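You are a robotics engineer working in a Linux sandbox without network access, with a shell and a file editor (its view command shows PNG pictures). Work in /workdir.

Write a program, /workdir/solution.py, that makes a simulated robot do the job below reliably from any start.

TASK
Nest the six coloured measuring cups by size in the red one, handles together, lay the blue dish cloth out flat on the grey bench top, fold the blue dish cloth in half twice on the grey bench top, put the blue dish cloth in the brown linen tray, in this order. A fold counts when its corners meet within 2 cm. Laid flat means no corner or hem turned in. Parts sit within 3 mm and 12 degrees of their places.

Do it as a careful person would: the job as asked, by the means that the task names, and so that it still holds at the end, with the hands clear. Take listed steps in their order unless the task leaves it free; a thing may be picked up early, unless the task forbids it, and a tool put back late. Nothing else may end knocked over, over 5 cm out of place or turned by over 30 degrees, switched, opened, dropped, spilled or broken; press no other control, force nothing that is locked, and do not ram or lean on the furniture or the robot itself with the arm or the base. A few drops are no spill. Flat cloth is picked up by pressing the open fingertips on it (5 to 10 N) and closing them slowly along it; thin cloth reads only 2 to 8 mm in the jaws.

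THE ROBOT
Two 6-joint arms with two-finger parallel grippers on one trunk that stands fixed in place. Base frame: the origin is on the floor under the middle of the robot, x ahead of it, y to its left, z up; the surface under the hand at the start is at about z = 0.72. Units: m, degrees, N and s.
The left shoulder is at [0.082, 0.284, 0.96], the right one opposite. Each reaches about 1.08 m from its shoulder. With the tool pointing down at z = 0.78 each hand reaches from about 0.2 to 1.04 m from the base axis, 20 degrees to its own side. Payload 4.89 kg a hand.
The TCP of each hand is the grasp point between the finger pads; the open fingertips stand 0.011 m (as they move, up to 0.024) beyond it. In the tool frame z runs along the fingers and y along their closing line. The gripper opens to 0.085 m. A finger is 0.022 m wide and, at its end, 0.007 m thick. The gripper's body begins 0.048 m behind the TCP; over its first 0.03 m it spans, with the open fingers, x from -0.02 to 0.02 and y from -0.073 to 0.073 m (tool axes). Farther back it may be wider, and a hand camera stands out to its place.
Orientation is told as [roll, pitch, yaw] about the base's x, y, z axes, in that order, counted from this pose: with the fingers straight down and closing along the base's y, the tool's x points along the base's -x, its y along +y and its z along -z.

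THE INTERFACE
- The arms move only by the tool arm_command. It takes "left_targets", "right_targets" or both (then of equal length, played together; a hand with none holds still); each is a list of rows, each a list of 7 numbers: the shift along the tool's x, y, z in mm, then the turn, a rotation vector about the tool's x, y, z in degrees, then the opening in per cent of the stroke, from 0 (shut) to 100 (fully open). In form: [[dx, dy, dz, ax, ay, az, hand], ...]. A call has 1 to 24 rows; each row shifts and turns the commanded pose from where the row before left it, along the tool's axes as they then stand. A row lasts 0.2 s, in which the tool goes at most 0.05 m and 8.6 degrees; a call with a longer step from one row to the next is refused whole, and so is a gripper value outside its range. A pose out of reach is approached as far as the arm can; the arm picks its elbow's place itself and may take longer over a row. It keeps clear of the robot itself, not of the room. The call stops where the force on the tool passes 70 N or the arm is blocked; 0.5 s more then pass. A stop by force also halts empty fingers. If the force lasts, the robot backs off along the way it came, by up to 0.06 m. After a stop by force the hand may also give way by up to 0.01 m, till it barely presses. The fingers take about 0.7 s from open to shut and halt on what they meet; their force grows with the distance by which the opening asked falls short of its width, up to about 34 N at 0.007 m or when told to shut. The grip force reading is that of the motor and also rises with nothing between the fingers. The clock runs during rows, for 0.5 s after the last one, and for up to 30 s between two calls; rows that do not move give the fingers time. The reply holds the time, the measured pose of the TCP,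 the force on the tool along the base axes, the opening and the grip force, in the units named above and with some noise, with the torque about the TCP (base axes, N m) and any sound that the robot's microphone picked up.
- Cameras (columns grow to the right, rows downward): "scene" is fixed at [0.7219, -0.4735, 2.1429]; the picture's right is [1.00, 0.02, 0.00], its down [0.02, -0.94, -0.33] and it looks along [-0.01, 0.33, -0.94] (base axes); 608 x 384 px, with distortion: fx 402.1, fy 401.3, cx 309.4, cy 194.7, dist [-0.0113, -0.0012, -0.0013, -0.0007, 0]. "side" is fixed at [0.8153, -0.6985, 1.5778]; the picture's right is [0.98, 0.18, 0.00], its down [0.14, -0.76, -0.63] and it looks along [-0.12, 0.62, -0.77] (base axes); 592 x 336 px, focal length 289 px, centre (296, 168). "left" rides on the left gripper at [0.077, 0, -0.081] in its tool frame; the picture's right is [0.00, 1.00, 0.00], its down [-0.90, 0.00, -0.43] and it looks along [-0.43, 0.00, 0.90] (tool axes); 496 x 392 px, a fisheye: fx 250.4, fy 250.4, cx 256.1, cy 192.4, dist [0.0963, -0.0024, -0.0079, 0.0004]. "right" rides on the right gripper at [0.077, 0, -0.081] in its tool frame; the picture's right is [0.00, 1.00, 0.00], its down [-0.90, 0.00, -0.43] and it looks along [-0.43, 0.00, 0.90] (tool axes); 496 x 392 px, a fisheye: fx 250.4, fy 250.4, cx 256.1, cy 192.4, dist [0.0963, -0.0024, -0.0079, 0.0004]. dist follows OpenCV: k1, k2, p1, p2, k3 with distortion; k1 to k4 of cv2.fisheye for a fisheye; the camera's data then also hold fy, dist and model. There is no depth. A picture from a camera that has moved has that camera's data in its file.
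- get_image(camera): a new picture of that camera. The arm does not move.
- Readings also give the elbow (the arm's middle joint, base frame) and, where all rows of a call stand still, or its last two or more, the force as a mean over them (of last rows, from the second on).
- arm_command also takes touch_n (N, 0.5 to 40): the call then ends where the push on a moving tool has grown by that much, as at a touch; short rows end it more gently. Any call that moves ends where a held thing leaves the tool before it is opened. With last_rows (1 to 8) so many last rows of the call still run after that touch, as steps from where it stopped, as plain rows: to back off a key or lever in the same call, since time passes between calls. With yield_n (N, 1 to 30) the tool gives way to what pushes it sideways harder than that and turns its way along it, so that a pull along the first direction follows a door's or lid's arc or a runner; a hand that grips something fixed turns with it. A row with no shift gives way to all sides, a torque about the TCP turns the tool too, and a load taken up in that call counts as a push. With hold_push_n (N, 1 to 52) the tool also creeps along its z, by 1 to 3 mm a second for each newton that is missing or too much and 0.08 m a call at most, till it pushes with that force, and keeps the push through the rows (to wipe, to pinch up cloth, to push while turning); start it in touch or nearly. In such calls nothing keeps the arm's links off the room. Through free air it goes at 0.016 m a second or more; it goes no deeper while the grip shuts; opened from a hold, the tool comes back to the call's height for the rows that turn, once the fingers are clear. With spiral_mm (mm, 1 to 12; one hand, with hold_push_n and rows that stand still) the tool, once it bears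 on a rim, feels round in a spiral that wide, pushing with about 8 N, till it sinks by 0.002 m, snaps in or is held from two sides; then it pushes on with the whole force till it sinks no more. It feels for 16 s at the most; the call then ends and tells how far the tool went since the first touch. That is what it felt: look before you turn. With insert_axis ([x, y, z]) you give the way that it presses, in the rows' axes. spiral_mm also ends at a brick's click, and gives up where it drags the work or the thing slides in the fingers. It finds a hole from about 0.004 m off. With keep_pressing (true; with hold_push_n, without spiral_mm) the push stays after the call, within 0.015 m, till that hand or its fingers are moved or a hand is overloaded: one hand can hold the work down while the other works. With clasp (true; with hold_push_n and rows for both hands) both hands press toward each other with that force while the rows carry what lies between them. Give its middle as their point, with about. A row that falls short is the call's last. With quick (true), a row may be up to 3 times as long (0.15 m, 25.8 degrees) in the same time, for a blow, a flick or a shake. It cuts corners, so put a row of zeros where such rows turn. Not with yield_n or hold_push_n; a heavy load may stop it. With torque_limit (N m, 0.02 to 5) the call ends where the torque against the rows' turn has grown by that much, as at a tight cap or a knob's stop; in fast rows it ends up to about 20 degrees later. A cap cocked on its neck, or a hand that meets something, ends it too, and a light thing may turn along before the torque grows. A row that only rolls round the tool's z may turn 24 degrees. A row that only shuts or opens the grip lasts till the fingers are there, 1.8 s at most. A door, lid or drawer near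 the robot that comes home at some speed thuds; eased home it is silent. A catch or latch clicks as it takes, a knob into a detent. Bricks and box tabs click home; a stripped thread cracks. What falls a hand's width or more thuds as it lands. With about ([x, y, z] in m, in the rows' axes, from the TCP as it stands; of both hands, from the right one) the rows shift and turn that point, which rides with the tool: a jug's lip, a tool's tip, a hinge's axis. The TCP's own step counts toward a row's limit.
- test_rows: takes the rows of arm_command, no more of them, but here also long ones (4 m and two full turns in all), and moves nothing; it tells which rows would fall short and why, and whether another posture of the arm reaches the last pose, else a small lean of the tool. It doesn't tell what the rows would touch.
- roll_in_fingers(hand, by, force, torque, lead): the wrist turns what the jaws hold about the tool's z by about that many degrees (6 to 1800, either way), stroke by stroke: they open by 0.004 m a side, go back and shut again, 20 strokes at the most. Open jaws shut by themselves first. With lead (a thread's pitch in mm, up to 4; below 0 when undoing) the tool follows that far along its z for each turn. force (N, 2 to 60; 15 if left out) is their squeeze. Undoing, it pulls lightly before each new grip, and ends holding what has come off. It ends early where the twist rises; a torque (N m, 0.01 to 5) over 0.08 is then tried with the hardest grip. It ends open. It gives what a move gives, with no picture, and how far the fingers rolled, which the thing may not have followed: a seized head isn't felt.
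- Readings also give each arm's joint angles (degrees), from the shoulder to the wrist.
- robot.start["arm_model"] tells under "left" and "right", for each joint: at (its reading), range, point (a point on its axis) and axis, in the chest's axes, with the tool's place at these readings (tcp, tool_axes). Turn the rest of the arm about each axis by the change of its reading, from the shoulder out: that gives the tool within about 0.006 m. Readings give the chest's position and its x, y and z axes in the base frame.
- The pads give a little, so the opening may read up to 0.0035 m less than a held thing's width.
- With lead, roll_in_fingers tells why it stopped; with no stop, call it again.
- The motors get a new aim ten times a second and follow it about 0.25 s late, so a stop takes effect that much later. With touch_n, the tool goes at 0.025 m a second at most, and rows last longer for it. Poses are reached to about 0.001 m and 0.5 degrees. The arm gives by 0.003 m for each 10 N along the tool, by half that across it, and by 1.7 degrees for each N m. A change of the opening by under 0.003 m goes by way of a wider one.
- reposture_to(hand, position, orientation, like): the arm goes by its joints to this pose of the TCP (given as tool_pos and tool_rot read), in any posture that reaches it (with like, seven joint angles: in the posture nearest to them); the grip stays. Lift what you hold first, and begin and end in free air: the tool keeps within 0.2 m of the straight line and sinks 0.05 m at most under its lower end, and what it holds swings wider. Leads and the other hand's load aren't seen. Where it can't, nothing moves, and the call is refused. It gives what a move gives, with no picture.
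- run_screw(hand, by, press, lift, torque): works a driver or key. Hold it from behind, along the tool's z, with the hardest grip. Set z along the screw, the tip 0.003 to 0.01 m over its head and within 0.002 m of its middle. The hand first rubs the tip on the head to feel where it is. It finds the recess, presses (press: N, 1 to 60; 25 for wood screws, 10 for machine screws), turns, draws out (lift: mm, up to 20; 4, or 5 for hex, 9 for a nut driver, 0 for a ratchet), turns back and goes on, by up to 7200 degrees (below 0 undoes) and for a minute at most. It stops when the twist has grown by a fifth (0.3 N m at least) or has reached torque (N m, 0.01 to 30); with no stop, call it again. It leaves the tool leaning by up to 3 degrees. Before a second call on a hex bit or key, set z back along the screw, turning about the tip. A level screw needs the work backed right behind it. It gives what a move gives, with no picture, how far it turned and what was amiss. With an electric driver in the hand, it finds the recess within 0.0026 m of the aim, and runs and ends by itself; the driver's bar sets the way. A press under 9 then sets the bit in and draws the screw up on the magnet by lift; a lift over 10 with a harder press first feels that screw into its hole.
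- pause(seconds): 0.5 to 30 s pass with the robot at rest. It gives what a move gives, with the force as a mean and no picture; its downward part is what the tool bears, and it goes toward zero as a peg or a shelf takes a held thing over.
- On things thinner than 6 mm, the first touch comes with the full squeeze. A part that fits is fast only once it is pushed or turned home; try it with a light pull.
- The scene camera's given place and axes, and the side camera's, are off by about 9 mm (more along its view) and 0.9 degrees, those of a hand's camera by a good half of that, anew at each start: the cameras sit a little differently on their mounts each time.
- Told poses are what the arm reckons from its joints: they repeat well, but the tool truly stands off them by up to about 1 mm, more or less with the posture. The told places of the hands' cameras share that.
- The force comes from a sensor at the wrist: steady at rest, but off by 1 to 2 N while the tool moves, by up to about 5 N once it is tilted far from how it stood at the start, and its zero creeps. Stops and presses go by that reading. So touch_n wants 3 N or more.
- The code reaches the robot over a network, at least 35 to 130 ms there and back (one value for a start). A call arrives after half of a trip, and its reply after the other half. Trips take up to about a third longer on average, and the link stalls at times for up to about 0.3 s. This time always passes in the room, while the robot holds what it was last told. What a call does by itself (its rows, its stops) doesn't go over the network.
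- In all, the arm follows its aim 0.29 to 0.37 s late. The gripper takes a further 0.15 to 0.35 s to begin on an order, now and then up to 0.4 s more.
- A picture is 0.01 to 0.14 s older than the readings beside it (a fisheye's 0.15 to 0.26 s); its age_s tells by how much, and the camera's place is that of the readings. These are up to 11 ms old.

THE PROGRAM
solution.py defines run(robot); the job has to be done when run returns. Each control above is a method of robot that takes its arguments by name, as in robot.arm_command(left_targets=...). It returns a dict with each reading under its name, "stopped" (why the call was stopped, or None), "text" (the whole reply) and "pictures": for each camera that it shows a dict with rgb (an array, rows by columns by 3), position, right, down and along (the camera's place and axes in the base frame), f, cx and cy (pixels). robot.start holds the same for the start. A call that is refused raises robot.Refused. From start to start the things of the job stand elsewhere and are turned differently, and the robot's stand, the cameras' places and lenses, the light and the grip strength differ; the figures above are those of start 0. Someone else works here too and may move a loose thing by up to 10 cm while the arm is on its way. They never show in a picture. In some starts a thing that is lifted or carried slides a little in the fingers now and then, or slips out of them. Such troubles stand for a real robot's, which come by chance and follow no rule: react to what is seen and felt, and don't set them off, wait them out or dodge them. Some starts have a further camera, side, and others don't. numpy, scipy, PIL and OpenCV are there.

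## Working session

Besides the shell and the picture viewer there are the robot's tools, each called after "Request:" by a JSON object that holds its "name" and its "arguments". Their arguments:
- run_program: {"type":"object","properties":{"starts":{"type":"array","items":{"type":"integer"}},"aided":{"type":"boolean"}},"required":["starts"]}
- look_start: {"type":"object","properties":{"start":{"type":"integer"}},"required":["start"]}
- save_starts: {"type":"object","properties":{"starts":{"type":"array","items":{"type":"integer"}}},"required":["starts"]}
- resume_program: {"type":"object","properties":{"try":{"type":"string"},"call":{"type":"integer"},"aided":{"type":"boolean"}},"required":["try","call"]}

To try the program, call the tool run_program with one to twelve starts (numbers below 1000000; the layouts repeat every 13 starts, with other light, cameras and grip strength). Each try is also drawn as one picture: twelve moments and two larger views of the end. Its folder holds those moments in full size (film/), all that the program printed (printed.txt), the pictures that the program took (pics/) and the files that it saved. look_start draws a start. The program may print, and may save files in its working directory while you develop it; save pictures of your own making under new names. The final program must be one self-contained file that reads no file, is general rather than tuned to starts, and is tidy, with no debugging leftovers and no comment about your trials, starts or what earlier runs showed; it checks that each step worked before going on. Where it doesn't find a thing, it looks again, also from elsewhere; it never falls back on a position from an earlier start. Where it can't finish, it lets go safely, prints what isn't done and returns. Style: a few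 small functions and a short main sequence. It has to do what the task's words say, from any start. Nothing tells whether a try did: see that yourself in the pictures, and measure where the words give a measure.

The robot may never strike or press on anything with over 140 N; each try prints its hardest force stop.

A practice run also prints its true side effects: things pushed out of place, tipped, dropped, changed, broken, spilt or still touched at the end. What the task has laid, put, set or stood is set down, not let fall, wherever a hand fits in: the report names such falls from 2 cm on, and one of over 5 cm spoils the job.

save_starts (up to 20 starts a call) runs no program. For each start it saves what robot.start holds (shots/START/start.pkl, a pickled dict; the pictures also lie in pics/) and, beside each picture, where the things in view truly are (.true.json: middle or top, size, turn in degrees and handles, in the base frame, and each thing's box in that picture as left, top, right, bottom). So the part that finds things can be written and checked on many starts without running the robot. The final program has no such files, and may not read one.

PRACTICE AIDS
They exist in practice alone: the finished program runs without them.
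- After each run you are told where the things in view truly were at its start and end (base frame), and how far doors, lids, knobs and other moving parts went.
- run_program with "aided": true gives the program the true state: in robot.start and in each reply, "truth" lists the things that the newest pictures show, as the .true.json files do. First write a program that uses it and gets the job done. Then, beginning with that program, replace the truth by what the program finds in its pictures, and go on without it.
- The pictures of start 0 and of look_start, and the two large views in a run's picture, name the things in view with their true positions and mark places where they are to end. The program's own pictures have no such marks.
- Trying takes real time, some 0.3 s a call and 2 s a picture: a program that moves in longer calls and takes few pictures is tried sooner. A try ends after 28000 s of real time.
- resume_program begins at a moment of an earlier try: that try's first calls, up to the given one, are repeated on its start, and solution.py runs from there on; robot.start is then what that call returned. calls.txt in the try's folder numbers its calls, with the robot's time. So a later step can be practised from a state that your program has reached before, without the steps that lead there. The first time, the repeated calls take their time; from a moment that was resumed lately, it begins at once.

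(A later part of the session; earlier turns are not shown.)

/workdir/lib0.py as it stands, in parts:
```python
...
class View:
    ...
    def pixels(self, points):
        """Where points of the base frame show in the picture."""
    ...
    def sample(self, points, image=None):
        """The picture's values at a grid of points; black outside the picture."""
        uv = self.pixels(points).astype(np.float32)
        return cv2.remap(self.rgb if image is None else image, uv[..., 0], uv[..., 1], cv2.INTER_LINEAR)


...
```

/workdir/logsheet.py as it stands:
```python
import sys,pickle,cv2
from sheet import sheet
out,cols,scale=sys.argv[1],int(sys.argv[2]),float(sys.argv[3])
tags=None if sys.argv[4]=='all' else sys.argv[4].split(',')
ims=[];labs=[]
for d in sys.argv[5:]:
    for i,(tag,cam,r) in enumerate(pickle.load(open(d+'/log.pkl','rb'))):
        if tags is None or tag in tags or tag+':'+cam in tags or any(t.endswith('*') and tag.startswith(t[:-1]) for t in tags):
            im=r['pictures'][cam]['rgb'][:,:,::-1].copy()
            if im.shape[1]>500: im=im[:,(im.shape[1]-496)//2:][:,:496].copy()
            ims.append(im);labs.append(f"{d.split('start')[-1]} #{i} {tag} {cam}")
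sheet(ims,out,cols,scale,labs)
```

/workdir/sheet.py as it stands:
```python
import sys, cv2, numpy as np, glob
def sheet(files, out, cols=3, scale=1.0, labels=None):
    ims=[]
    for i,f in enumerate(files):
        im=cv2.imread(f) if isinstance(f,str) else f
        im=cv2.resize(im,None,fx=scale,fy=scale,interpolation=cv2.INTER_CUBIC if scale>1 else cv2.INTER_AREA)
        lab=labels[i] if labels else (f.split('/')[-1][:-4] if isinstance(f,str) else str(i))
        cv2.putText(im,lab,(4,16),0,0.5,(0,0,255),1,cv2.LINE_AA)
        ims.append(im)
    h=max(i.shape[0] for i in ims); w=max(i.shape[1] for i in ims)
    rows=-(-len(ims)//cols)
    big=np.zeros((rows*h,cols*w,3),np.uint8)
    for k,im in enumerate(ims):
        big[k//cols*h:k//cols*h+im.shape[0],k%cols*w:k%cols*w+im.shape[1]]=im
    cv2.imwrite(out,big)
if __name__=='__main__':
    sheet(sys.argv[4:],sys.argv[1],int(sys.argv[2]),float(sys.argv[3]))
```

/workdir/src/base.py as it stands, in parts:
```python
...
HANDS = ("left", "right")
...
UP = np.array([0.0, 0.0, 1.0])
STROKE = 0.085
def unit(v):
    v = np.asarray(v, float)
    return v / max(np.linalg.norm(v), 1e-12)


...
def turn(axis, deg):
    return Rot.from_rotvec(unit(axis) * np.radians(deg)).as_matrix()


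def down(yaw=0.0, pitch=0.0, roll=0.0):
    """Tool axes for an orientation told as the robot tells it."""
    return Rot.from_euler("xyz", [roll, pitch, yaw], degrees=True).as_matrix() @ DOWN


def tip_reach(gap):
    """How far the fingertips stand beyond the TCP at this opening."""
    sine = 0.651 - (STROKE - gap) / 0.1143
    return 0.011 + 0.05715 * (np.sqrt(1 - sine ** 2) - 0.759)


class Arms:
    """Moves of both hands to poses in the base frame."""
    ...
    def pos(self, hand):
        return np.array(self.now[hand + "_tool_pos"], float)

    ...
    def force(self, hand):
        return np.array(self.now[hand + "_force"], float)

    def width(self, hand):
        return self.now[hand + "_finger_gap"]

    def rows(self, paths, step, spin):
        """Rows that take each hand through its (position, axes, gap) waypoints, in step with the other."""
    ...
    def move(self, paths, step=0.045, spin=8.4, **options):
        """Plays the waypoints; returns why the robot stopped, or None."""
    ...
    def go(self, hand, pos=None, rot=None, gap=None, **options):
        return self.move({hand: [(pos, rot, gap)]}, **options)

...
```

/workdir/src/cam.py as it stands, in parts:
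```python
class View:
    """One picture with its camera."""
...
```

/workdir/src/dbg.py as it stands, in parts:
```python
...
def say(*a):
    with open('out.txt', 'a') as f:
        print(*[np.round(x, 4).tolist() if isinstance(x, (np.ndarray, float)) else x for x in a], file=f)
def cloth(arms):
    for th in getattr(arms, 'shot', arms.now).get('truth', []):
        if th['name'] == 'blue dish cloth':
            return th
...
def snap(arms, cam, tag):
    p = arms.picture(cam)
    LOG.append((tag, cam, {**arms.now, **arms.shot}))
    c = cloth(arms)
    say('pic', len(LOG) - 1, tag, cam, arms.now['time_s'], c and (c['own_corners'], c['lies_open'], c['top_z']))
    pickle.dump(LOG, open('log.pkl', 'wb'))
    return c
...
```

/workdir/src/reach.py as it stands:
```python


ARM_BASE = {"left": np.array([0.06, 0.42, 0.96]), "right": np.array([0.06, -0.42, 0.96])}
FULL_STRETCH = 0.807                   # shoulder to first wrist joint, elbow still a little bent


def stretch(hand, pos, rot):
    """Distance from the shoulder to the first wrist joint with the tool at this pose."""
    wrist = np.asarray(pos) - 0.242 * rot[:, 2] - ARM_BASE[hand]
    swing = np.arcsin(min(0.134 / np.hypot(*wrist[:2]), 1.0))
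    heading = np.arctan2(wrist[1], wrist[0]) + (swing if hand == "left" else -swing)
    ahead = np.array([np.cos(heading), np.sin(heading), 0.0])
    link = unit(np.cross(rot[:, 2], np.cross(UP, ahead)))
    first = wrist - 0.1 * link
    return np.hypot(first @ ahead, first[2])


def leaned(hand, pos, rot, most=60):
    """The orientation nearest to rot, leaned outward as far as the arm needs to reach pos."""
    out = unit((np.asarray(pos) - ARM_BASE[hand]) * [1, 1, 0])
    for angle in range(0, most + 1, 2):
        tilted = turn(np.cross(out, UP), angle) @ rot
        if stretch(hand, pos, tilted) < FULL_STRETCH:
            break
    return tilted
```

View /workdir/view/a.png

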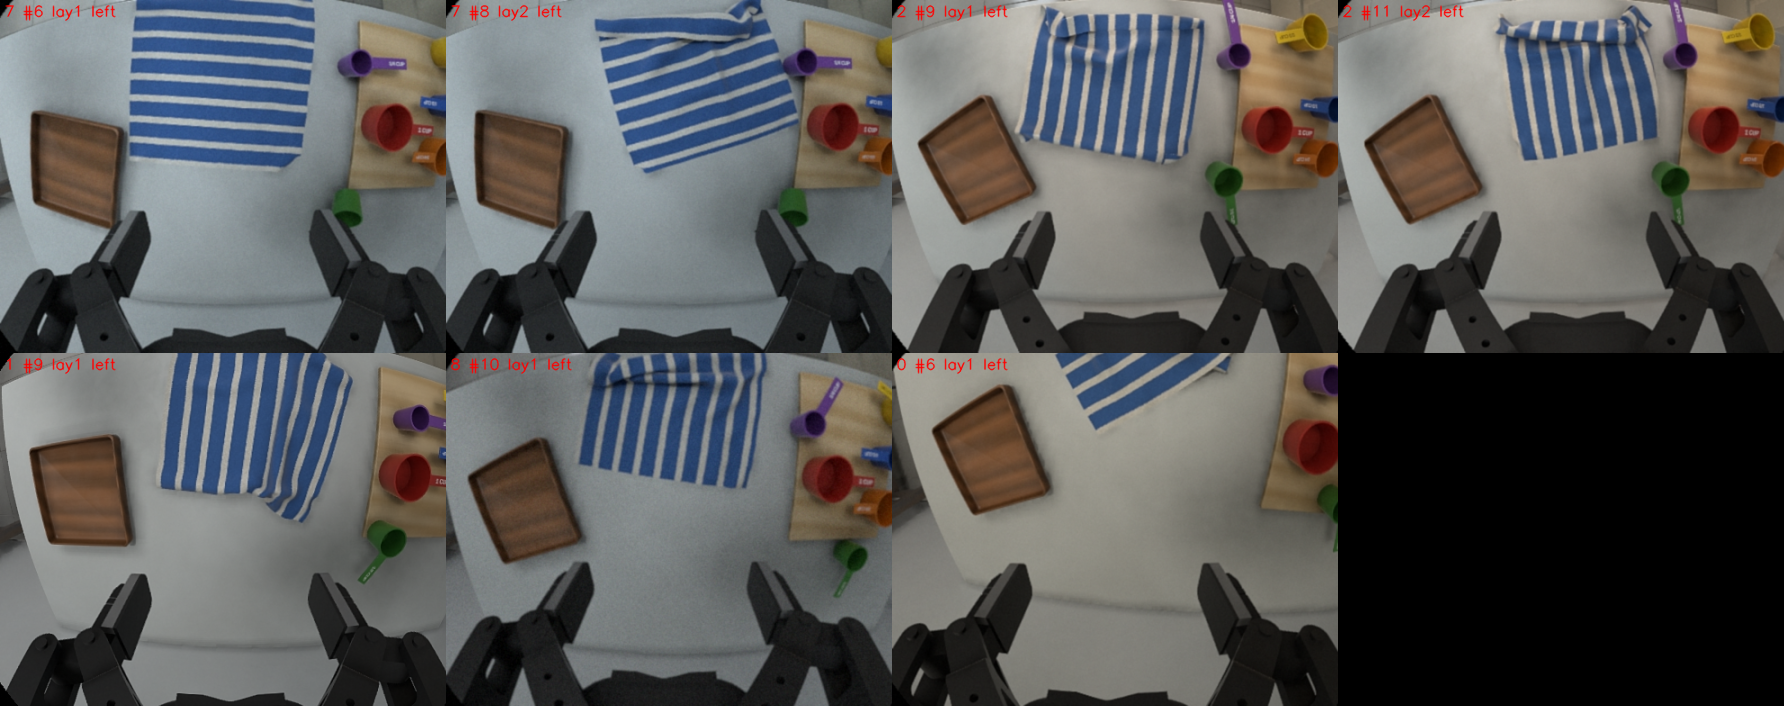

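View /workdir/view/b.png

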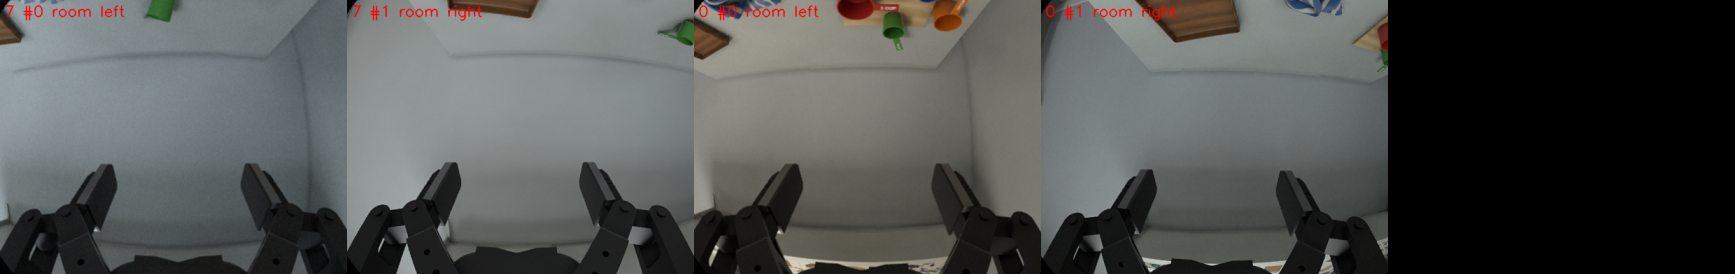

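View /workdir/view/c.png

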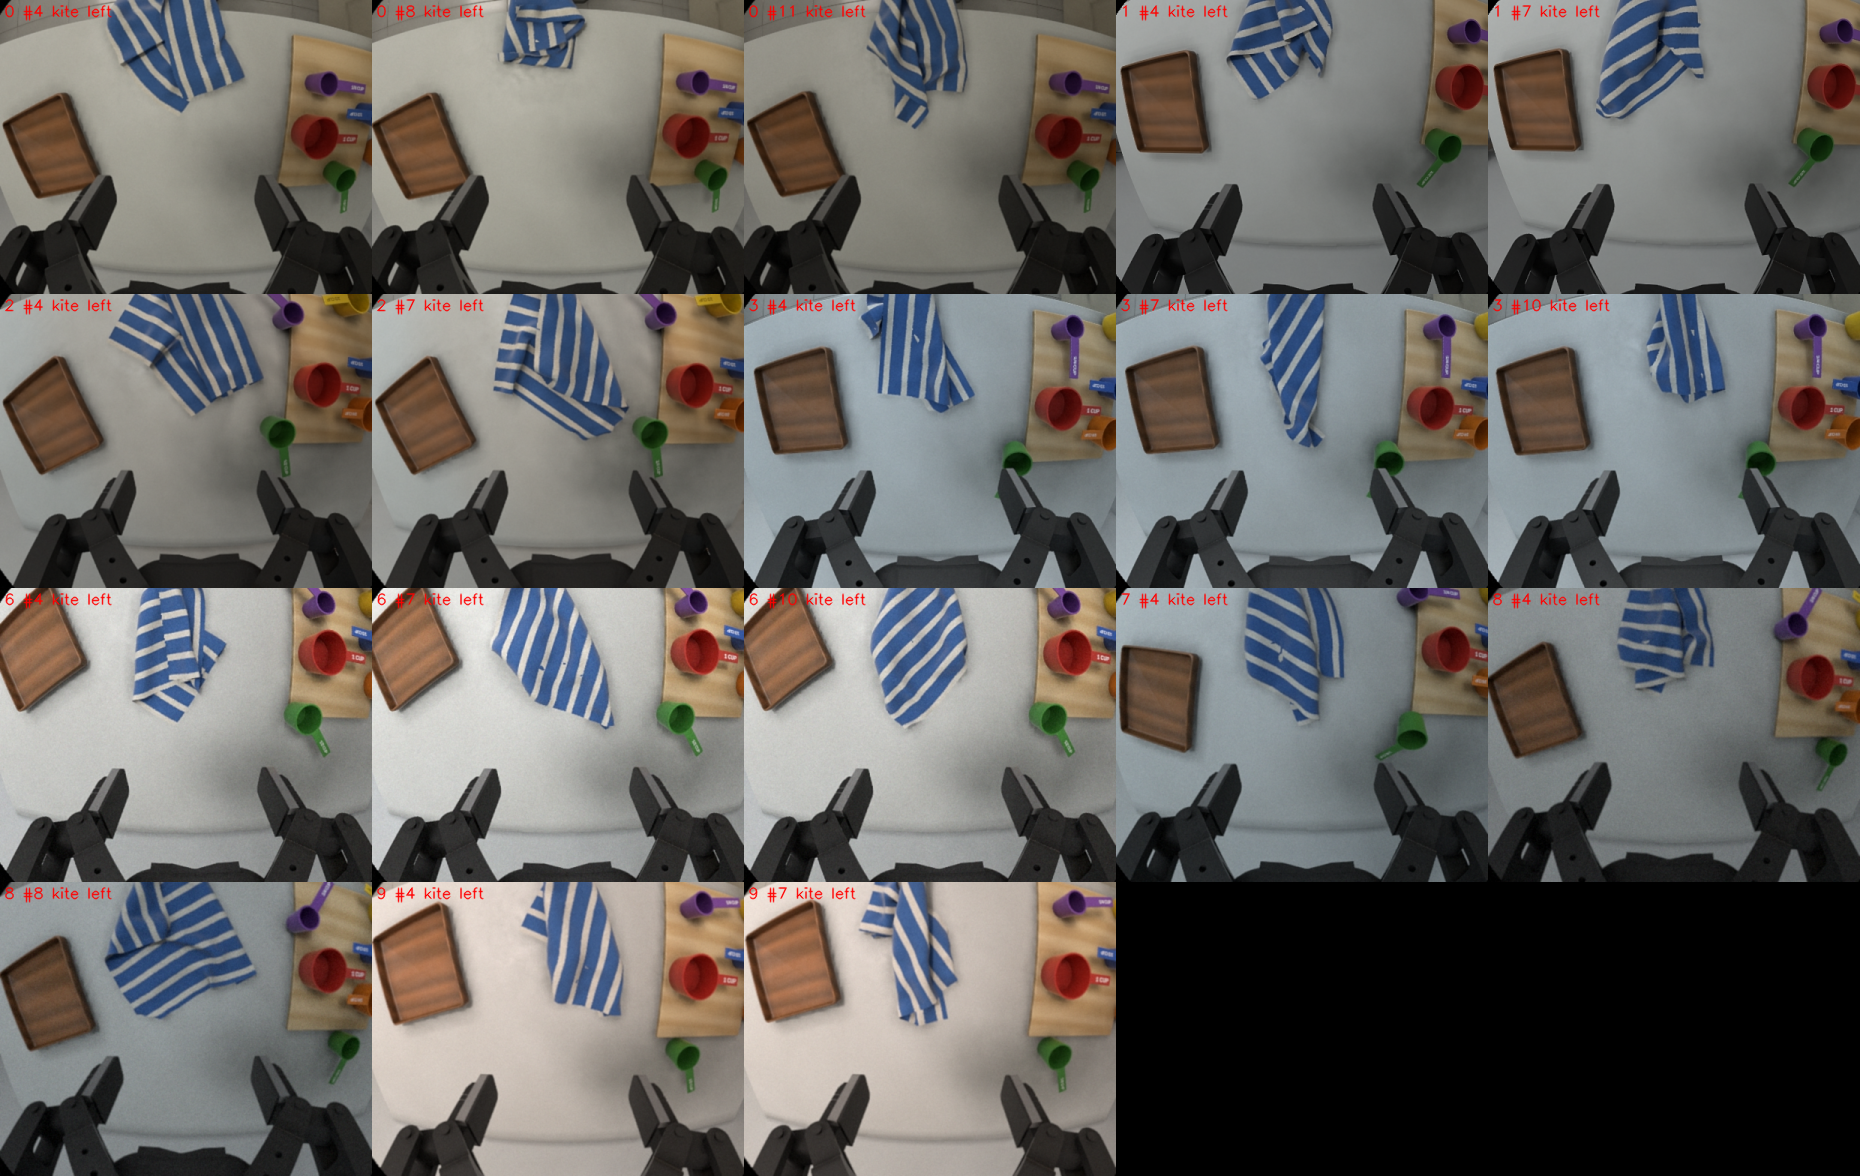

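```bash
cd /workdir
cat runs/005_start7/calls.txt | sed -n 20,30p | tr '\n' ';'
cat > src/exp4.py <<'EOF'
TABLE = 0.72
STILL = [(None, None, None)]
def yaw_for(d, prefer=0):
    y = np.degrees(np.arctan2(d[1], d[0])) - 90
    return prefer + (y - prefer + 90) % 180 - 90
def look(arms, hand, at, height, yaw, tag, other=None):
    r = down(yaw) @ turn([0, 1, 0], 8)
    p = np.array([at[0], at[1], TABLE + height]) - r @ [0.077, 0, -0.081]
    arms.move({hand: [(p, leaned(hand, p, r), STROKE)] + STILL * 2, **(other or {})})
    c = snap(arms, hand, tag)
    return c, View(arms.shot['pictures'][hand])
def raw(arms, hand, rows, **k):
    arms.now = arms.robot.arm_command(**{hand + '_targets': rows}, **k); arms.gap[hand] = rows[-1][6] / 100 * STROKE
def test(arms, i, j, mode, a, b, gap, tilt=0, force=7, n=6):
    """corner i, held edge towards corner j"""
    oc = np.array(cloth(arms)['own_corners']); k = oc[i]
    e = unit((oc[j] - k) * [1, 1, 0]); w = np.cross(UP, e); w *= np.sign(w @ (oc.mean(0) - k))
    hand = 'left' if k[1] > oc[:, 1].mean() else 'right'
    g = k + a * e + b * w
    d = {'along': e, 'across': w, 'bis': unit(e + w)}[mode]
    R = down(yaw_for(d))
    z = TABLE + tip_reach(gap)
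    if mode != 'along' and tilt:
        R = turn(np.cross(UP, d), -tilt) @ R     # inner finger higher
        z += gap / 2 * np.sin(np.radians(abs(tilt)))
    g[2] = z
    arms.move({hand: [([g[0], g[1], 0.82], R, gap), (g + [0, 0, 0.005], None, None)]})
    pc = gap / STROKE * 100
    raw(arms, hand, [[0, 0, 0, 0, 0, 0, pc]] * 2 + [[0, 0, 0, 0, 0, 0, float(v)] for v in np.linspace(pc, 0, n + 1)[1:]] + [[0] * 7], hold_push_n=force)
    p = arms.pos(hand); w0 = arms.width(hand)
    s = arms.move({hand: [(p + [0, 0, 0.06] + 0.012 * unit(e + w), None, None)] + STILL}, step=0.02)
    c = snap(arms, hand, 'up')
    rel = np.array(c['own_corners'][i]) - arms.pos(hand) + [0, 0, 0.024]
    say('TEST', i, mode, a, b, gap, tilt, force, n, 'width', w0, arms.width(hand), 'corner rel tip (e,w,z)', np.array([rel @ e, rel @ w, rel[2]]), s)
    arms.move({hand: [(p + [0, 0, 0.002], None, None)]}, step=0.02)
    raw(arms, hand, [[0] * 7] + [[0, 0, 0, 0, 0, 0, float(v)] for v in np.linspace(0, pc, 5)[1:]], hold_push_n=3)
    arms.move({hand: [(arms.pos(hand) + [0, 0, 0.07], None, None)] + STILL})
    c = snap(arms, hand, 'rel')
    rel = np.array(c['own_corners'][i]) - k
    say('   after', np.array([rel @ e, rel @ w, rel[2]]), c['lies_open'])
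    s = 1 if hand == 'left' else -1
    arms.go(hand, [0.55, 0.3 * s, 0.9], down(0))
def run(robot):
    robot.start = {**robot.start, **robot.pause(seconds=0.5)}
    arms = Arms(robot)
    c = snap(arms, 'left', 'start'); oc = np.array(c['own_corners'])
    P = {'left': oc[1] + [-0.035, -0.035, 0], 'right': oc[2] + [-0.03, 0.04, 0]}
    arms.move({h: [([p[0], p[1], 0.85], down(0), 0.02), ([p[0], p[1], 0.75], None, None)] for h, p in P.items()})
    pc = 0.02 / STROKE * 100
    arms.now = robot.arm_command(left_targets=[[0] * 6 + [pc]] * 2 + [[-10, -3, 0, 0, 0, 0, pc]] * 8, right_targets=[[0] * 6 + [pc]] * 2 + [[-10, 3, 0, 0, 0, 0, pc]] * 1 + [[-10, 0, 0, 0, 0, 0, pc]] * 7, hold_push_n=3)
    say('slide', arms.now['stopped'], arms.pos('left'), arms.pos('right'), arms.force('left'), arms.force('right'))
    arms.move({h: [(arms.pos(h) + [0, 0, 0.1], None, None)] for h in HANDS})
    c, v = look(arms, 'left', [0.58, -0.03], 0.42, 0, 'slid', {'right': [([0.5, -0.36, 1.0], down(0), None)]})
    arms.go('left', [0.55, 0.3, 0.9], down(0))
    test(arms, 2, 1, 'along', 0.025, 0.008, 0.04)
    test(arms, 0, 3, 'along', 0.020, 0.008, 0.03)
    test(arms, 3, 0, 'across', 0.012, 0.012, 0.04, tilt=2)
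    test(arms, 2, 1, 'along', 0.015, 0.008, 0.05)
    test(arms, 0, 3, 'bis', 0.010, 0.010, 0.04, tilt=2)
    test(arms, 3, 0, 'along', 0.03, 0.002, 0.05)
    c, v = look(arms, 'left', [0.58, -0.03], 0.42, 0, 'end')
EOF
cat src/base.py src/cam.py src/reach.py src/dbg.py src/exp4.py > solution.py
```

```text
20 47.3 s arm_command;21 47.4 s get_image;22 52.4 s arm_command;23 54.0 s arm_command;24 55.5 s arm_command;25 58.3 s arm_command;26 58.4 s get_image;27 61.2 s arm_command;28 69.8 s arm_command;29 74.0 s arm_command;30 78.0 s arm_command;
```

Request:
{"name": "resume_program", "arguments": {"try": "005_start7", "call": 26, "aided": true}}

```text
start 7: the program ran to its end; ended at 210 s after 64 calls; force stops 0; side effects: none; picture: runs/006_start7/film.png
truly, at the start (base frame, m): orange nesting cup middle [0.677, 0.392, 0.76], turned -90.0 degrees; yellow nesting cup middle [0.452, 0.46, 0.76], turned 100.0 degrees; green nesting cup middle [0.812, 0.194, 0.738], turned -33.0 degrees; blue nesting cup middle [0.573, 0.386, 0.76], turned -90.0 degrees; purple nesting cup middle [0.515, 0.234, 0.748], turned 96.0 degrees; blue dish cloth middle [0.659, -0.074, 0.746], its own corners [[0.61, -0.081, 0.721], [0.637, -0.179, 0.721], [0.691, -0.15, 0.721], [0.715, 0.044, 0.721]], 20% lying open; grey bench top top [0.739, 0.01, 0.72], turned -90.0 degrees; linen tray top [0.712, -0.358, 0.725], turned -105.0 degrees; red nesting cup middle [0.625, 0.295, 0.76], turned 90.0 degrees; drying board middle [0.594, 0.345, 0.726], turned -90.0 degrees; brown linen tray middle [0.712, -0.358, 0.735], turned -105.0 degrees
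truly, at the end (base frame, m): orange nesting cup middle [0.677, 0.392, 0.76], turned -90.0 degrees; yellow nesting cup middle [0.452, 0.46, 0.76], turned 100.0 degrees; green nesting cup middle [0.812, 0.194, 0.738], turned -33.0 degrees; blue nesting cup middle [0.573, 0.386, 0.76], turned -90.0 degrees; purple nesting cup middle [0.515, 0.234, 0.748], turned 96.0 degrees; blue dish cloth middle [0.604, -0.06, 0.723], its own corners [[0.434, 0.099, 0.721], [0.736, 0.068, 0.722], [0.751, -0.209, 0.733], [0.451, -0.222, 0.729]], 91% lying open; grey bench top top [0.739, 0.01, 0.72], turned -90.0 degrees; linen tray top [0.721, -0.316, 0.725], turned -101.0 degrees; brown linen tray middle [0.721, -0.316, 0.735], turned -101.0 degrees; red nesting cup middle [0.625, 0.295, 0.76], turned 90.0 degrees
```

```bash
cd /workdir; d=$(ls -d runs/* | tail -1); grep -v -E "^pic [0-9]+ (up|rel)" $d/out.txt; python3 logsheet.py view/a.png 5 0.75 all $d
```

```text
pic 0 start left 59.5 ([[0.393, 0.127, 0.721], [0.691, 0.08, 0.722], [0.699, -0.225, 0.721], [0.372, -0.18, 0.726]], 0.98, 0.733)
slide None [0.7365, 0.0209, 0.7459] [0.7499, -0.1836, 0.7456] [-0.8, 0.6, 3.0] [-2.1, -0.3, 3.4]
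pic 1 slid left 69.4 ([[0.441, 0.104, 0.721], [0.738, 0.073, 0.721], [0.771, -0.226, 0.721], [0.44, -0.211, 0.733]], 0.96, 0.733)
TEST 2 along 0.025 0.008 0.04 0 7 6 width 0.0023 0.0016 corner rel tip (e,w,z) [-0.023, 0.0064, -0.002] None
   after [-0.0137, 0.0216, 0.016] 0.9
TEST 0 along 0.02 0.008 0.03 0 7 6 width 0.0 0.0 corner rel tip (e,w,z) [-0.0368, -0.0207, -0.0585] None
   after [-0.0089, -0.0062, 0.0] 0.91
TEST 3 across 0.012 0.012 0.04 2 7 6 width 0.0023 0.0023 corner rel tip (e,w,z) [-0.0045, -0.0002, 0.0156] None
   after [-0.0001, -0.005, 0.001] 0.94
TEST 2 along 0.015 0.008 0.05 0 7 6 width 0.0347 0.0 corner rel tip (e,w,z) [-0.0039, -0.0235, -0.0415] None
!!SHORT right 164.2 [0.7421, -0.2275, 0.7496] [0.7465, -0.2263, 0.7736] None time_s: 164.2|left_tool_pos: [0.5493, 0.3005, 0.9009]|left_tool_rot: [-0.1, -0.2, -0.1]|left_force: [0.2, 0.4, 0.5]|left_torque: [-0.05, 0.02, -0.03]|left_finger_gap: 0.0304|left_grip_force: 0.1|left_
   after [0.0339, -0.0162, 0.001] 0.84
TEST 0 bis 0.01 0.01 0.04 2 7 6 width 0.0 0.0 corner rel tip (e,w,z) [-0.0259, -0.026, -0.0583] None
   after [-0.0197, -0.0213, 0.0] 0.89
TEST 3 along 0.03 0.002 0.05 0 7 6 width 0.0023 0.0023 corner rel tip (e,w,z) [-0.0095, -0.0045, -0.0149] None
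   after [-0.0115, -0.0097, -0.005] 0.91
pic 14 end left 209.8 ([[0.434, 0.099, 0.721], [0.736, 0.068, 0.722], [0.751, -0.209, 0.733], [0.451, -0.222, 0.729]], 0.91, 0.753)
```

View /workdir/view/a.png

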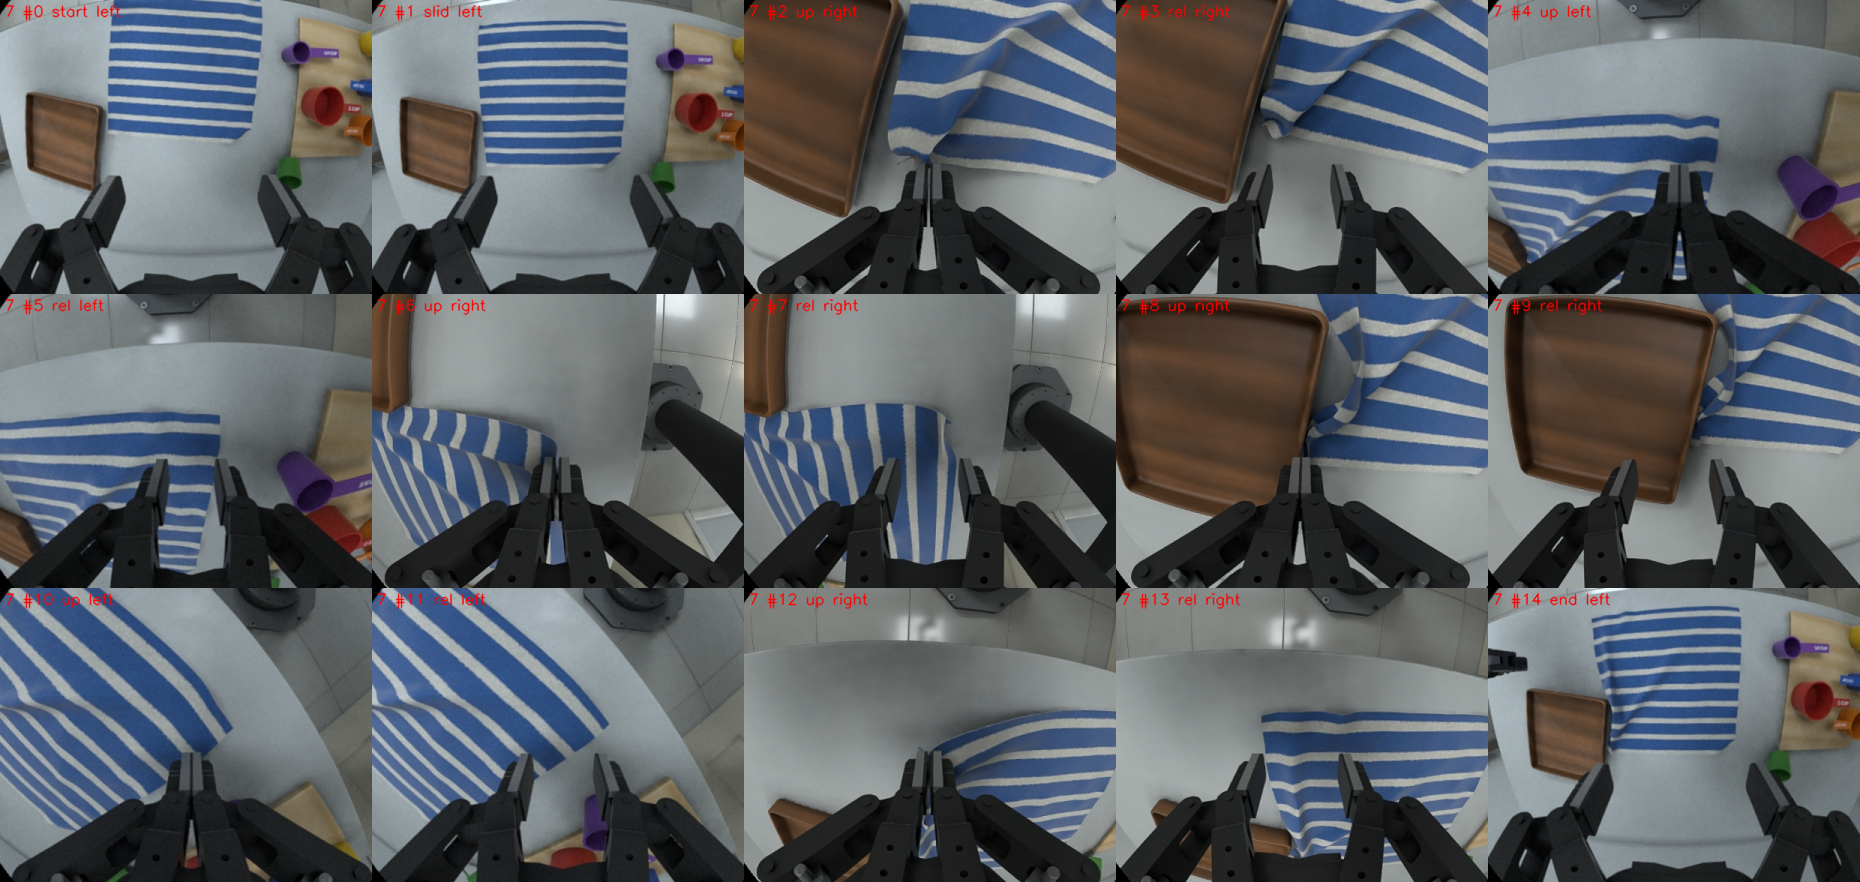

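```bash
cd /workdir
python3 - <<'EOF'
import pickle, numpy as np, cv2
from lib0 import *
from sheet import sheet
ims=[]
for d,i in (('006_start7',1),('005_start2',9),('005_start1',9),('005_start8',10)):
    t,cam,r=pickle.load(open(f'runs/{d}/log.pkl','rb'))[i]
    v=View(r['pictures'][cam]); c=[x for x in r['truth'] if x['name']=='blue dish cloth'][0]
    oc=np.array(c['own_corners']); m=oc.mean(0)
    g=np.stack(np.meshgrid(np.arange(-210,210,0.9),np.arange(-210,210,0.9),indexing='ij'),-1)/1000
    im=v.sample(np.dstack([g+m[:2],np.full(g.shape[:2],0.721)]))
    if d[:3]=='006':
        for x in range(20,450,3): print(int(g[x,0,0]*1000),im[x,200:260].mean(0).round().astype(int).tolist(),end=' ') if (x<75 or x>365) else None
    im=im[:,:,::-1].copy()
    for k in oc: cv2.circle(im,(int(((k[1]-m[1])*1000+210)/0.9),int(((k[0]-m[0])*1000+210)/0.9)),3,(0,0,255),1)
    ims.append(im)
sheet(ims,'view/a.png',4,1)
print()
ims=[]
for i in range(0,8):
    s=pickle.load(open(f'shots/{i}/start.pkl','rb'))
    for h in HANDS:
        v=View(s['pictures'][h]); r,p,y=s[h+'_tool_rot']; R=down(y,p,r)
        if i<3: print(i,h,(R.T@(v.pos-s[h+'_tool_pos'])*1000).round(1),Rot.from_matrix(R.T@v.axes).as_euler('xyz',degrees=True).round(2))
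        if i<2:
            im=cv2.resize(v.rgb[215:392,:,::-1],None,fx=2,fy=2,interpolation=cv2.INTER_CUBIC)
            im=(255*(im/255.)**0.6).astype(np.uint8)
            for sy in (-1,1):
                for x in (-0.011,0.011):
                    for y,z in ((0.0426,0.011),(0.0496,0.011),(0.0426,-0.026)):
                        u=v.pixels(s[h+'_tool_pos']+R@[x,sy*y,z]); cv2.circle(im,(int(u[0]*2+0.5),int((u[1]-215)*2+0.5)),2,(0,0,255),-1)
            ims.append(im)
sheet(ims,'view/b.png',2,1)
EOF
```

```text
-191 [155, 167, 172] -189 [156, 168, 173] -186 [156, 168, 173] -183 [156, 168, 173] -181 [157, 168, 173] -178 [157, 168, 174] -175 [158, 170, 175] -173 [160, 172, 177] -170 [160, 172, 177] -167 [160, 172, 178] -164 [159, 171, 177] -162 [152, 166, 179] -159 [86, 108, 140] -156 [48, 77, 126] -154 [50, 78, 125] -151 [102, 121, 147] -148 [164, 174, 180] -146 [168, 176, 175] -143 [169, 177, 178] 121 [48, 79, 130] 123 [64, 89, 129] 126 [132, 147, 166] 129 [165, 174, 178] 132 [168, 175, 174] 134 [165, 174, 178] 137 [128, 142, 161] 140 [70, 94, 132] 142 [48, 79, 129] 145 [48, 80, 132] 148 [47, 80, 132] 150 [48, 80, 133] 153 [49, 81, 134] 156 [49, 82, 134] 159 [48, 80, 132] 161 [49, 79, 128] 164 [66, 89, 128] 167 [123, 137, 157] 169 [162, 171, 176] 172 [164, 171, 171] 175 [161, 169, 170] 177 [155, 164, 168] 180 [152, 163, 167] 183 [151, 163, 167] 186 [152, 163, 167] 188 [151, 162, 166] 191 [152, 163, 167] 194 [151, 163, 167] 
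0 left [ 77.1  -0.6 -81. ] [-25.55   0.1   89.97]
0 right [ 75.8  -0.2 -81. ] [-2.557e+01  2.000e-02  8.991e+01]
1 left [ 76.8   0.4 -80.9] [-2.544e+01  1.000e-02  8.994e+01]
1 right [ 77.8   0.4 -81.1] [-2.550e+01 -2.000e-02  8.995e+01]
2 left [ 77.4   0.6 -81. ] [-2.554e+01 -1.000e-02  9.008e+01]
2 right [ 77.8  -0.6 -81.4] [-2.546e+01 -9.000e-02  9.005e+01]
```

View /workdir/view/a.png

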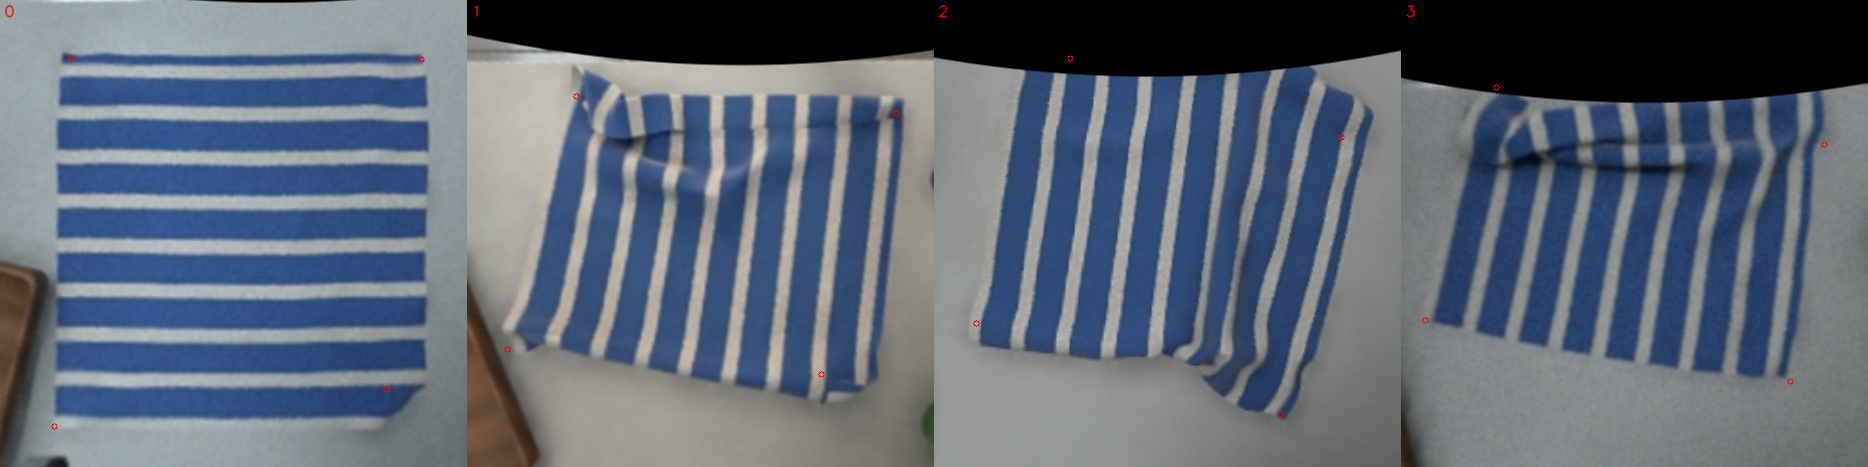

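View /workdir/view/b.png

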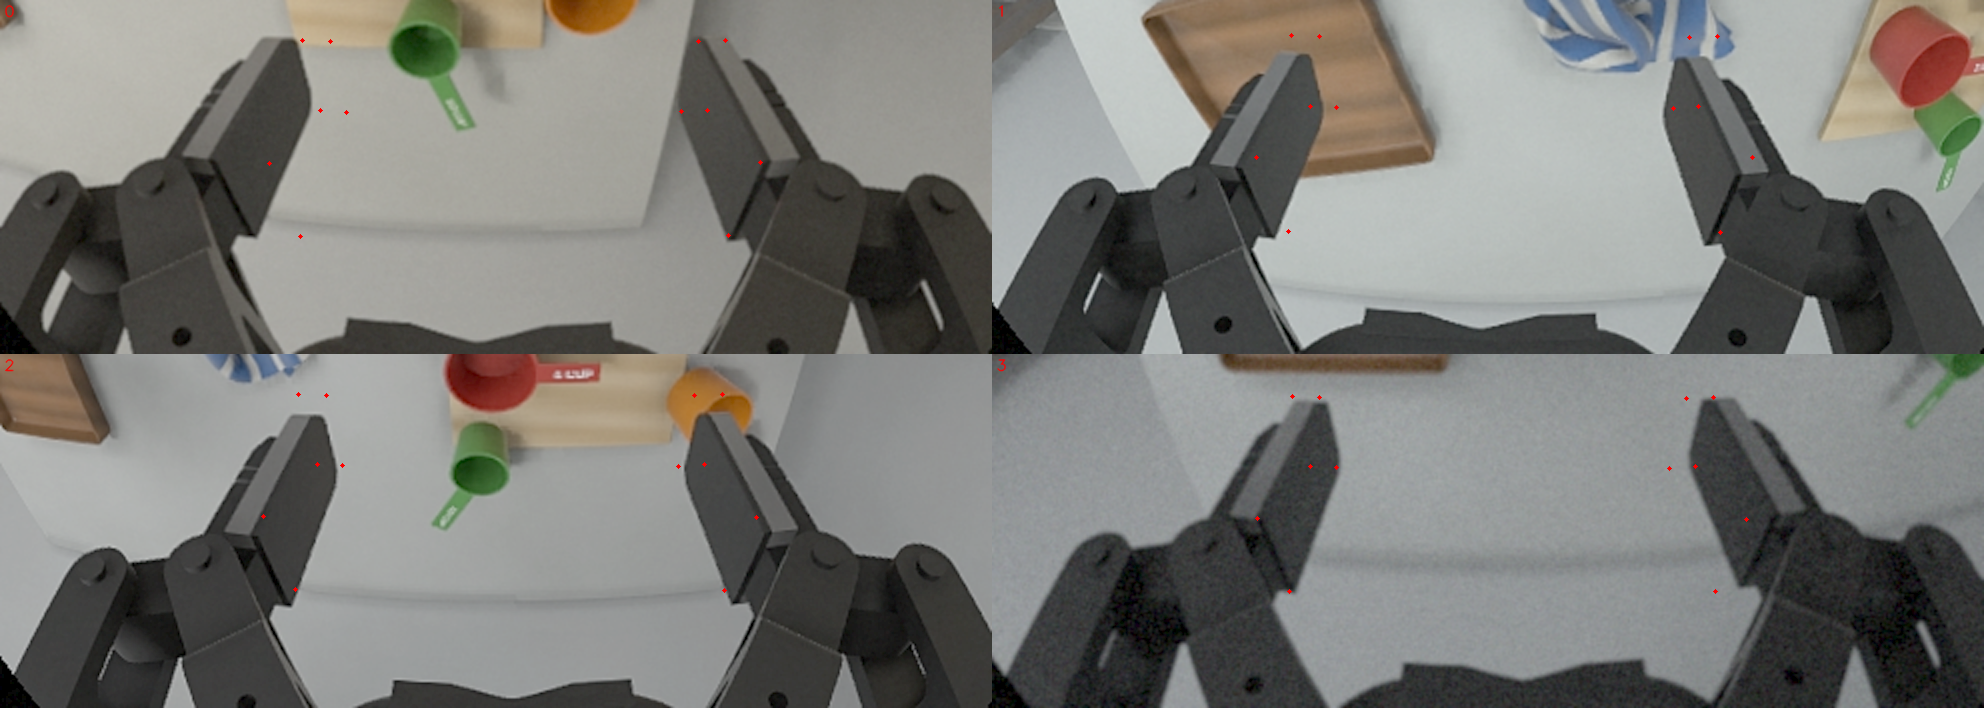

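```bash
cd /workdir
cat > src/calib.py <<'EOF'


def brightness_at(image, uv):
    return ndimage.map_coordinates(image, [uv[..., 1], uv[..., 0]], order=1, mode="nearest")


def pad_outline(gap):
    """Points on the outline of the open finger pads (tool frame), each with a point just inside it."""
    g, tip = gap / 2, tip_reach(gap)
    edges = [((0.011, g + 0.001, tip), (0.011, g + 0.006, tip), (0, 0, -1), 5),
             ((0.009, g, tip), (-0.009, g, tip), (0, 1, 0), 8),
             ((-0.011, g, tip - 0.003), (-0.011, g, tip - 0.034), (1, 0, 0), 14),
             ((0.011, g + PAD, tip - 0.001), (0.011, g + PAD, tip - 0.007), (0, -1, 0), 4)]
    points, along, inward = [], [], []
    for side in (np.array([1, 1, 1]), np.array([1, -1, 1])):
        for a, b, inside, count in edges:
            points.append(np.linspace(a, b, count) * side)
            along.append(np.tile(unit(np.subtract(b, a)) * side, (count, 1)))
            inward.append(np.tile(inside * side, (count, 1)))
    return np.vstack(points), np.vstack(along), np.vstack(inward)


def edge_normals(view, points, along, inward):
    """Pixels of outline points, and the picture directions that lead outward across the outline."""
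    uv = view.pixels(points)
    tangent = view.pixels(points + 1e-4 * along) - uv
    normal = tangent[:, ::-1] * [1, -1] / np.maximum(np.linalg.norm(tangent, axis=1, keepdims=True), 1e-12)
    inside = view.pixels(points + 1e-4 * inward) - uv
    return uv, -normal * np.sign(np.sum(normal * inside, axis=1, keepdims=True))


PAD = 0.007


def find_mount(picture, gap):
    """The hand camera's true place on its tool (shift, turn), from where the open fingers show."""
    view = View(picture)
    light = cv2.GaussianBlur(view.rgb.max(axis=2).astype(np.float32), (0, 0), 0.8)
    points, along, inward = pad_outline(gap)

    def outline(mount):
        view.pos, view.axes = mounted(np.zeros(3), np.eye(3), mount)
        return edge_normals(view, points, along, inward)

    def contrast(mount):
        uv, normal = outline(mount)
        return np.log((brightness_at(light, uv + 2.5 * normal) + 5) / (brightness_at(light, uv - 2.5 * normal) + 5)).clip(-1, 0.7).sum()

    span = np.arange(-0.012, 0.0121, 0.0015)
    mount = max((np.array([x, y, z, 0, 0, 0]) for x in span for y in span for z in span[::2]), key=contrast)
    steps = np.arange(-4, 4.1, 0.25)
    for _ in range(4):
        uv, normal = outline(mount)
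        slope = np.gradient(brightness_at(light, uv[:, None] + steps[:, None] * normal[:, None]), axis=1)
        slope = np.maximum(slope - 0.5 * slope.max(axis=1, keepdims=True), 1e-9)
        seen = uv + normal * (slope @ steps / slope.sum(axis=1))[:, None]

        def misfit(m):
            return np.r_[np.sum((outline(m)[0] - seen) * normal, axis=1), m[:3] / 0.004 * 0.5, m[3:] / 0.006 * 0.5]

        fit = optimize.least_squares(misfit, mount, loss="soft_l1", f_scale=0.4, x_scale=1e-3)
        mount = fit.x
    return mount, np.median(np.abs(fit.fun[:-6])), fit.fun[:-6]


CAMERA_AT = np.array([0.077, 0.0, -0.081])
CAMERA_AXES = Rot.from_euler("xz", [-25.5, 90], degrees=True).as_matrix()


def mounted(pos, rot, mount):
    """Place and axes of a hand camera for a tool pose and the camera's offset on its mount."""
    return pos + rot @ (CAMERA_AT + mount[:3]), rot @ Rot.from_rotvec(mount[3:]).as_matrix() @ CAMERA_AXES
EOF
cat src/base.py src/cam.py src/reach.py src/calib.py > lib0.py; python3 - <<'EOF'
import pickle, numpy as np, cv2, time
from lib0 import *
np.set_printoptions(precision=2,suppress=True,linewidth=200)
M=[];Rs=[]
for i in range(20):
    s=pickle.load(open(f'shots/{i}/start.pkl','rb'))
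    for h in HANDS:
        t=time.time();m,e,res=find_mount(s['pictures'][h],s[h+'_finger_gap']); M.append(np.r_[m[:3]*1000,np.degrees(m[3:])]); Rs.append(res)
        if i<3: print(i,h,M[-1],round(e,2),round(time.time()-t,2))
M=np.array(M);print(M.mean(0),M.std(0)); print(np.median(Rs,0)); print(np.median(np.abs(Rs),1))
for t,cam,r in pickle.load(open('runs/005_start7/log.pkl','rb')):
    if cam in HANDS:
        v=View(r['pictures'][cam]); a,p,y=r[cam+'_tool_rot']; R=down(y,p,a)
        m,e,res=find_mount(r['pictures'][cam],r[cam+'_finger_gap'])
        print(t,cam,(R.T@(v.pos-r[cam+'_tool_pos'])*1000).round(1),Rot.from_matrix(R.T@v.axes).as_euler('xyz',degrees=True).round(2),m[:3]*1000,np.degrees(m[3:]),round(e,2))
EOF
```

```text
0 left [-9.5   4.23  4.45 -0.48  1.7   0.31] 0.79 0.3
0 right [-1.32  3.04 -0.5   0.16  2.06 -0.29] 0.72 0.31
1 left [-1.62  1.47  1.84 -0.17  1.77  0.73] 0.46 0.32
1 right [-5.87 -2.11  0.14 -0.06  2.74  0.28] 0.77 0.31
2 left [-0.72 -2.58 -9.    0.06  2.38  0.11] 0.54 0.31
2 right [-0.23  1.97 -9.57 -0.09  3.02  0.  ] 0.62 0.3
[-3.1  -0.02 -0.46 -0.09  1.75  0.06] [3.66 2.72 4.57 0.3  1.14 0.35]
[ 1.26  1.48  1.4   0.98  0.97 -0.83 -1.13 -1.22 -1.26 -1.38 -1.44 -0.95  0.1   0.91  0.84  0.75  0.73  0.6   0.53  0.46  0.4   0.3   0.23  0.11  0.05 -0.05 -0.08  0.31 -0.25 -0.18 -0.05  1.23  1.44
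  1.45  1.01  1.08 -0.81 -1.13 -1.19 -1.27 -1.3  -1.38 -0.88  0.24  1.04  0.93  0.8   0.74  0.68  0.57  0.49  0.39  0.31  0.22  0.09  0.02 -0.08 -0.06  0.38 -0.23 -0.21 -0.03]
[0.79 0.72 0.46 0.77 0.54 0.62 0.6  0.71 0.72 0.62 0.8  0.38 0.76 0.72 0.75 0.7  0.63 0.68 0.48 0.85 0.9  0.18 0.44 0.5  0.82 0.66 0.59 0.91 0.19 0.64 0.75 0.74 0.68 0.74 0.67 0.74 0.62 0.52 0.33
 0.7 ]
room left [ 77.5   0.8 -81.2] [-25.45  -0.07  89.99] [-7.77  0.42  0.87] [-0.14  2.37  0.15] 0.75
room right [ 77.5  -0.  -82.1] [-25.51  -0.02  89.98] [-4.44  3.64 -3.66] [-0.53  1.66 -0.09] 0.65
heap left [ 76.7   0.8 -80.8] [-25.47   0.    90.03] [-7.8   0.49  1.14] [-0.07  2.29  0.16] 0.77
kite left [ 76.8   0.7 -80.8] [-25.52  -0.02  90.04] [-7.77  0.6   1.08] [-0.05  2.28  0.21] 0.79
lay1 left [ 76.9   1.  -80.8] [-25.53  -0.09  90.04] [-5.79  3.27  1.73] [0.37 0.59 1.43] 0.48
lay2 left [ 76.9   0.7 -80.9] [-25.56  -0.03  89.99] [-5.78  3.44  2.12] [0.39 0.42 1.51] 0.47
```

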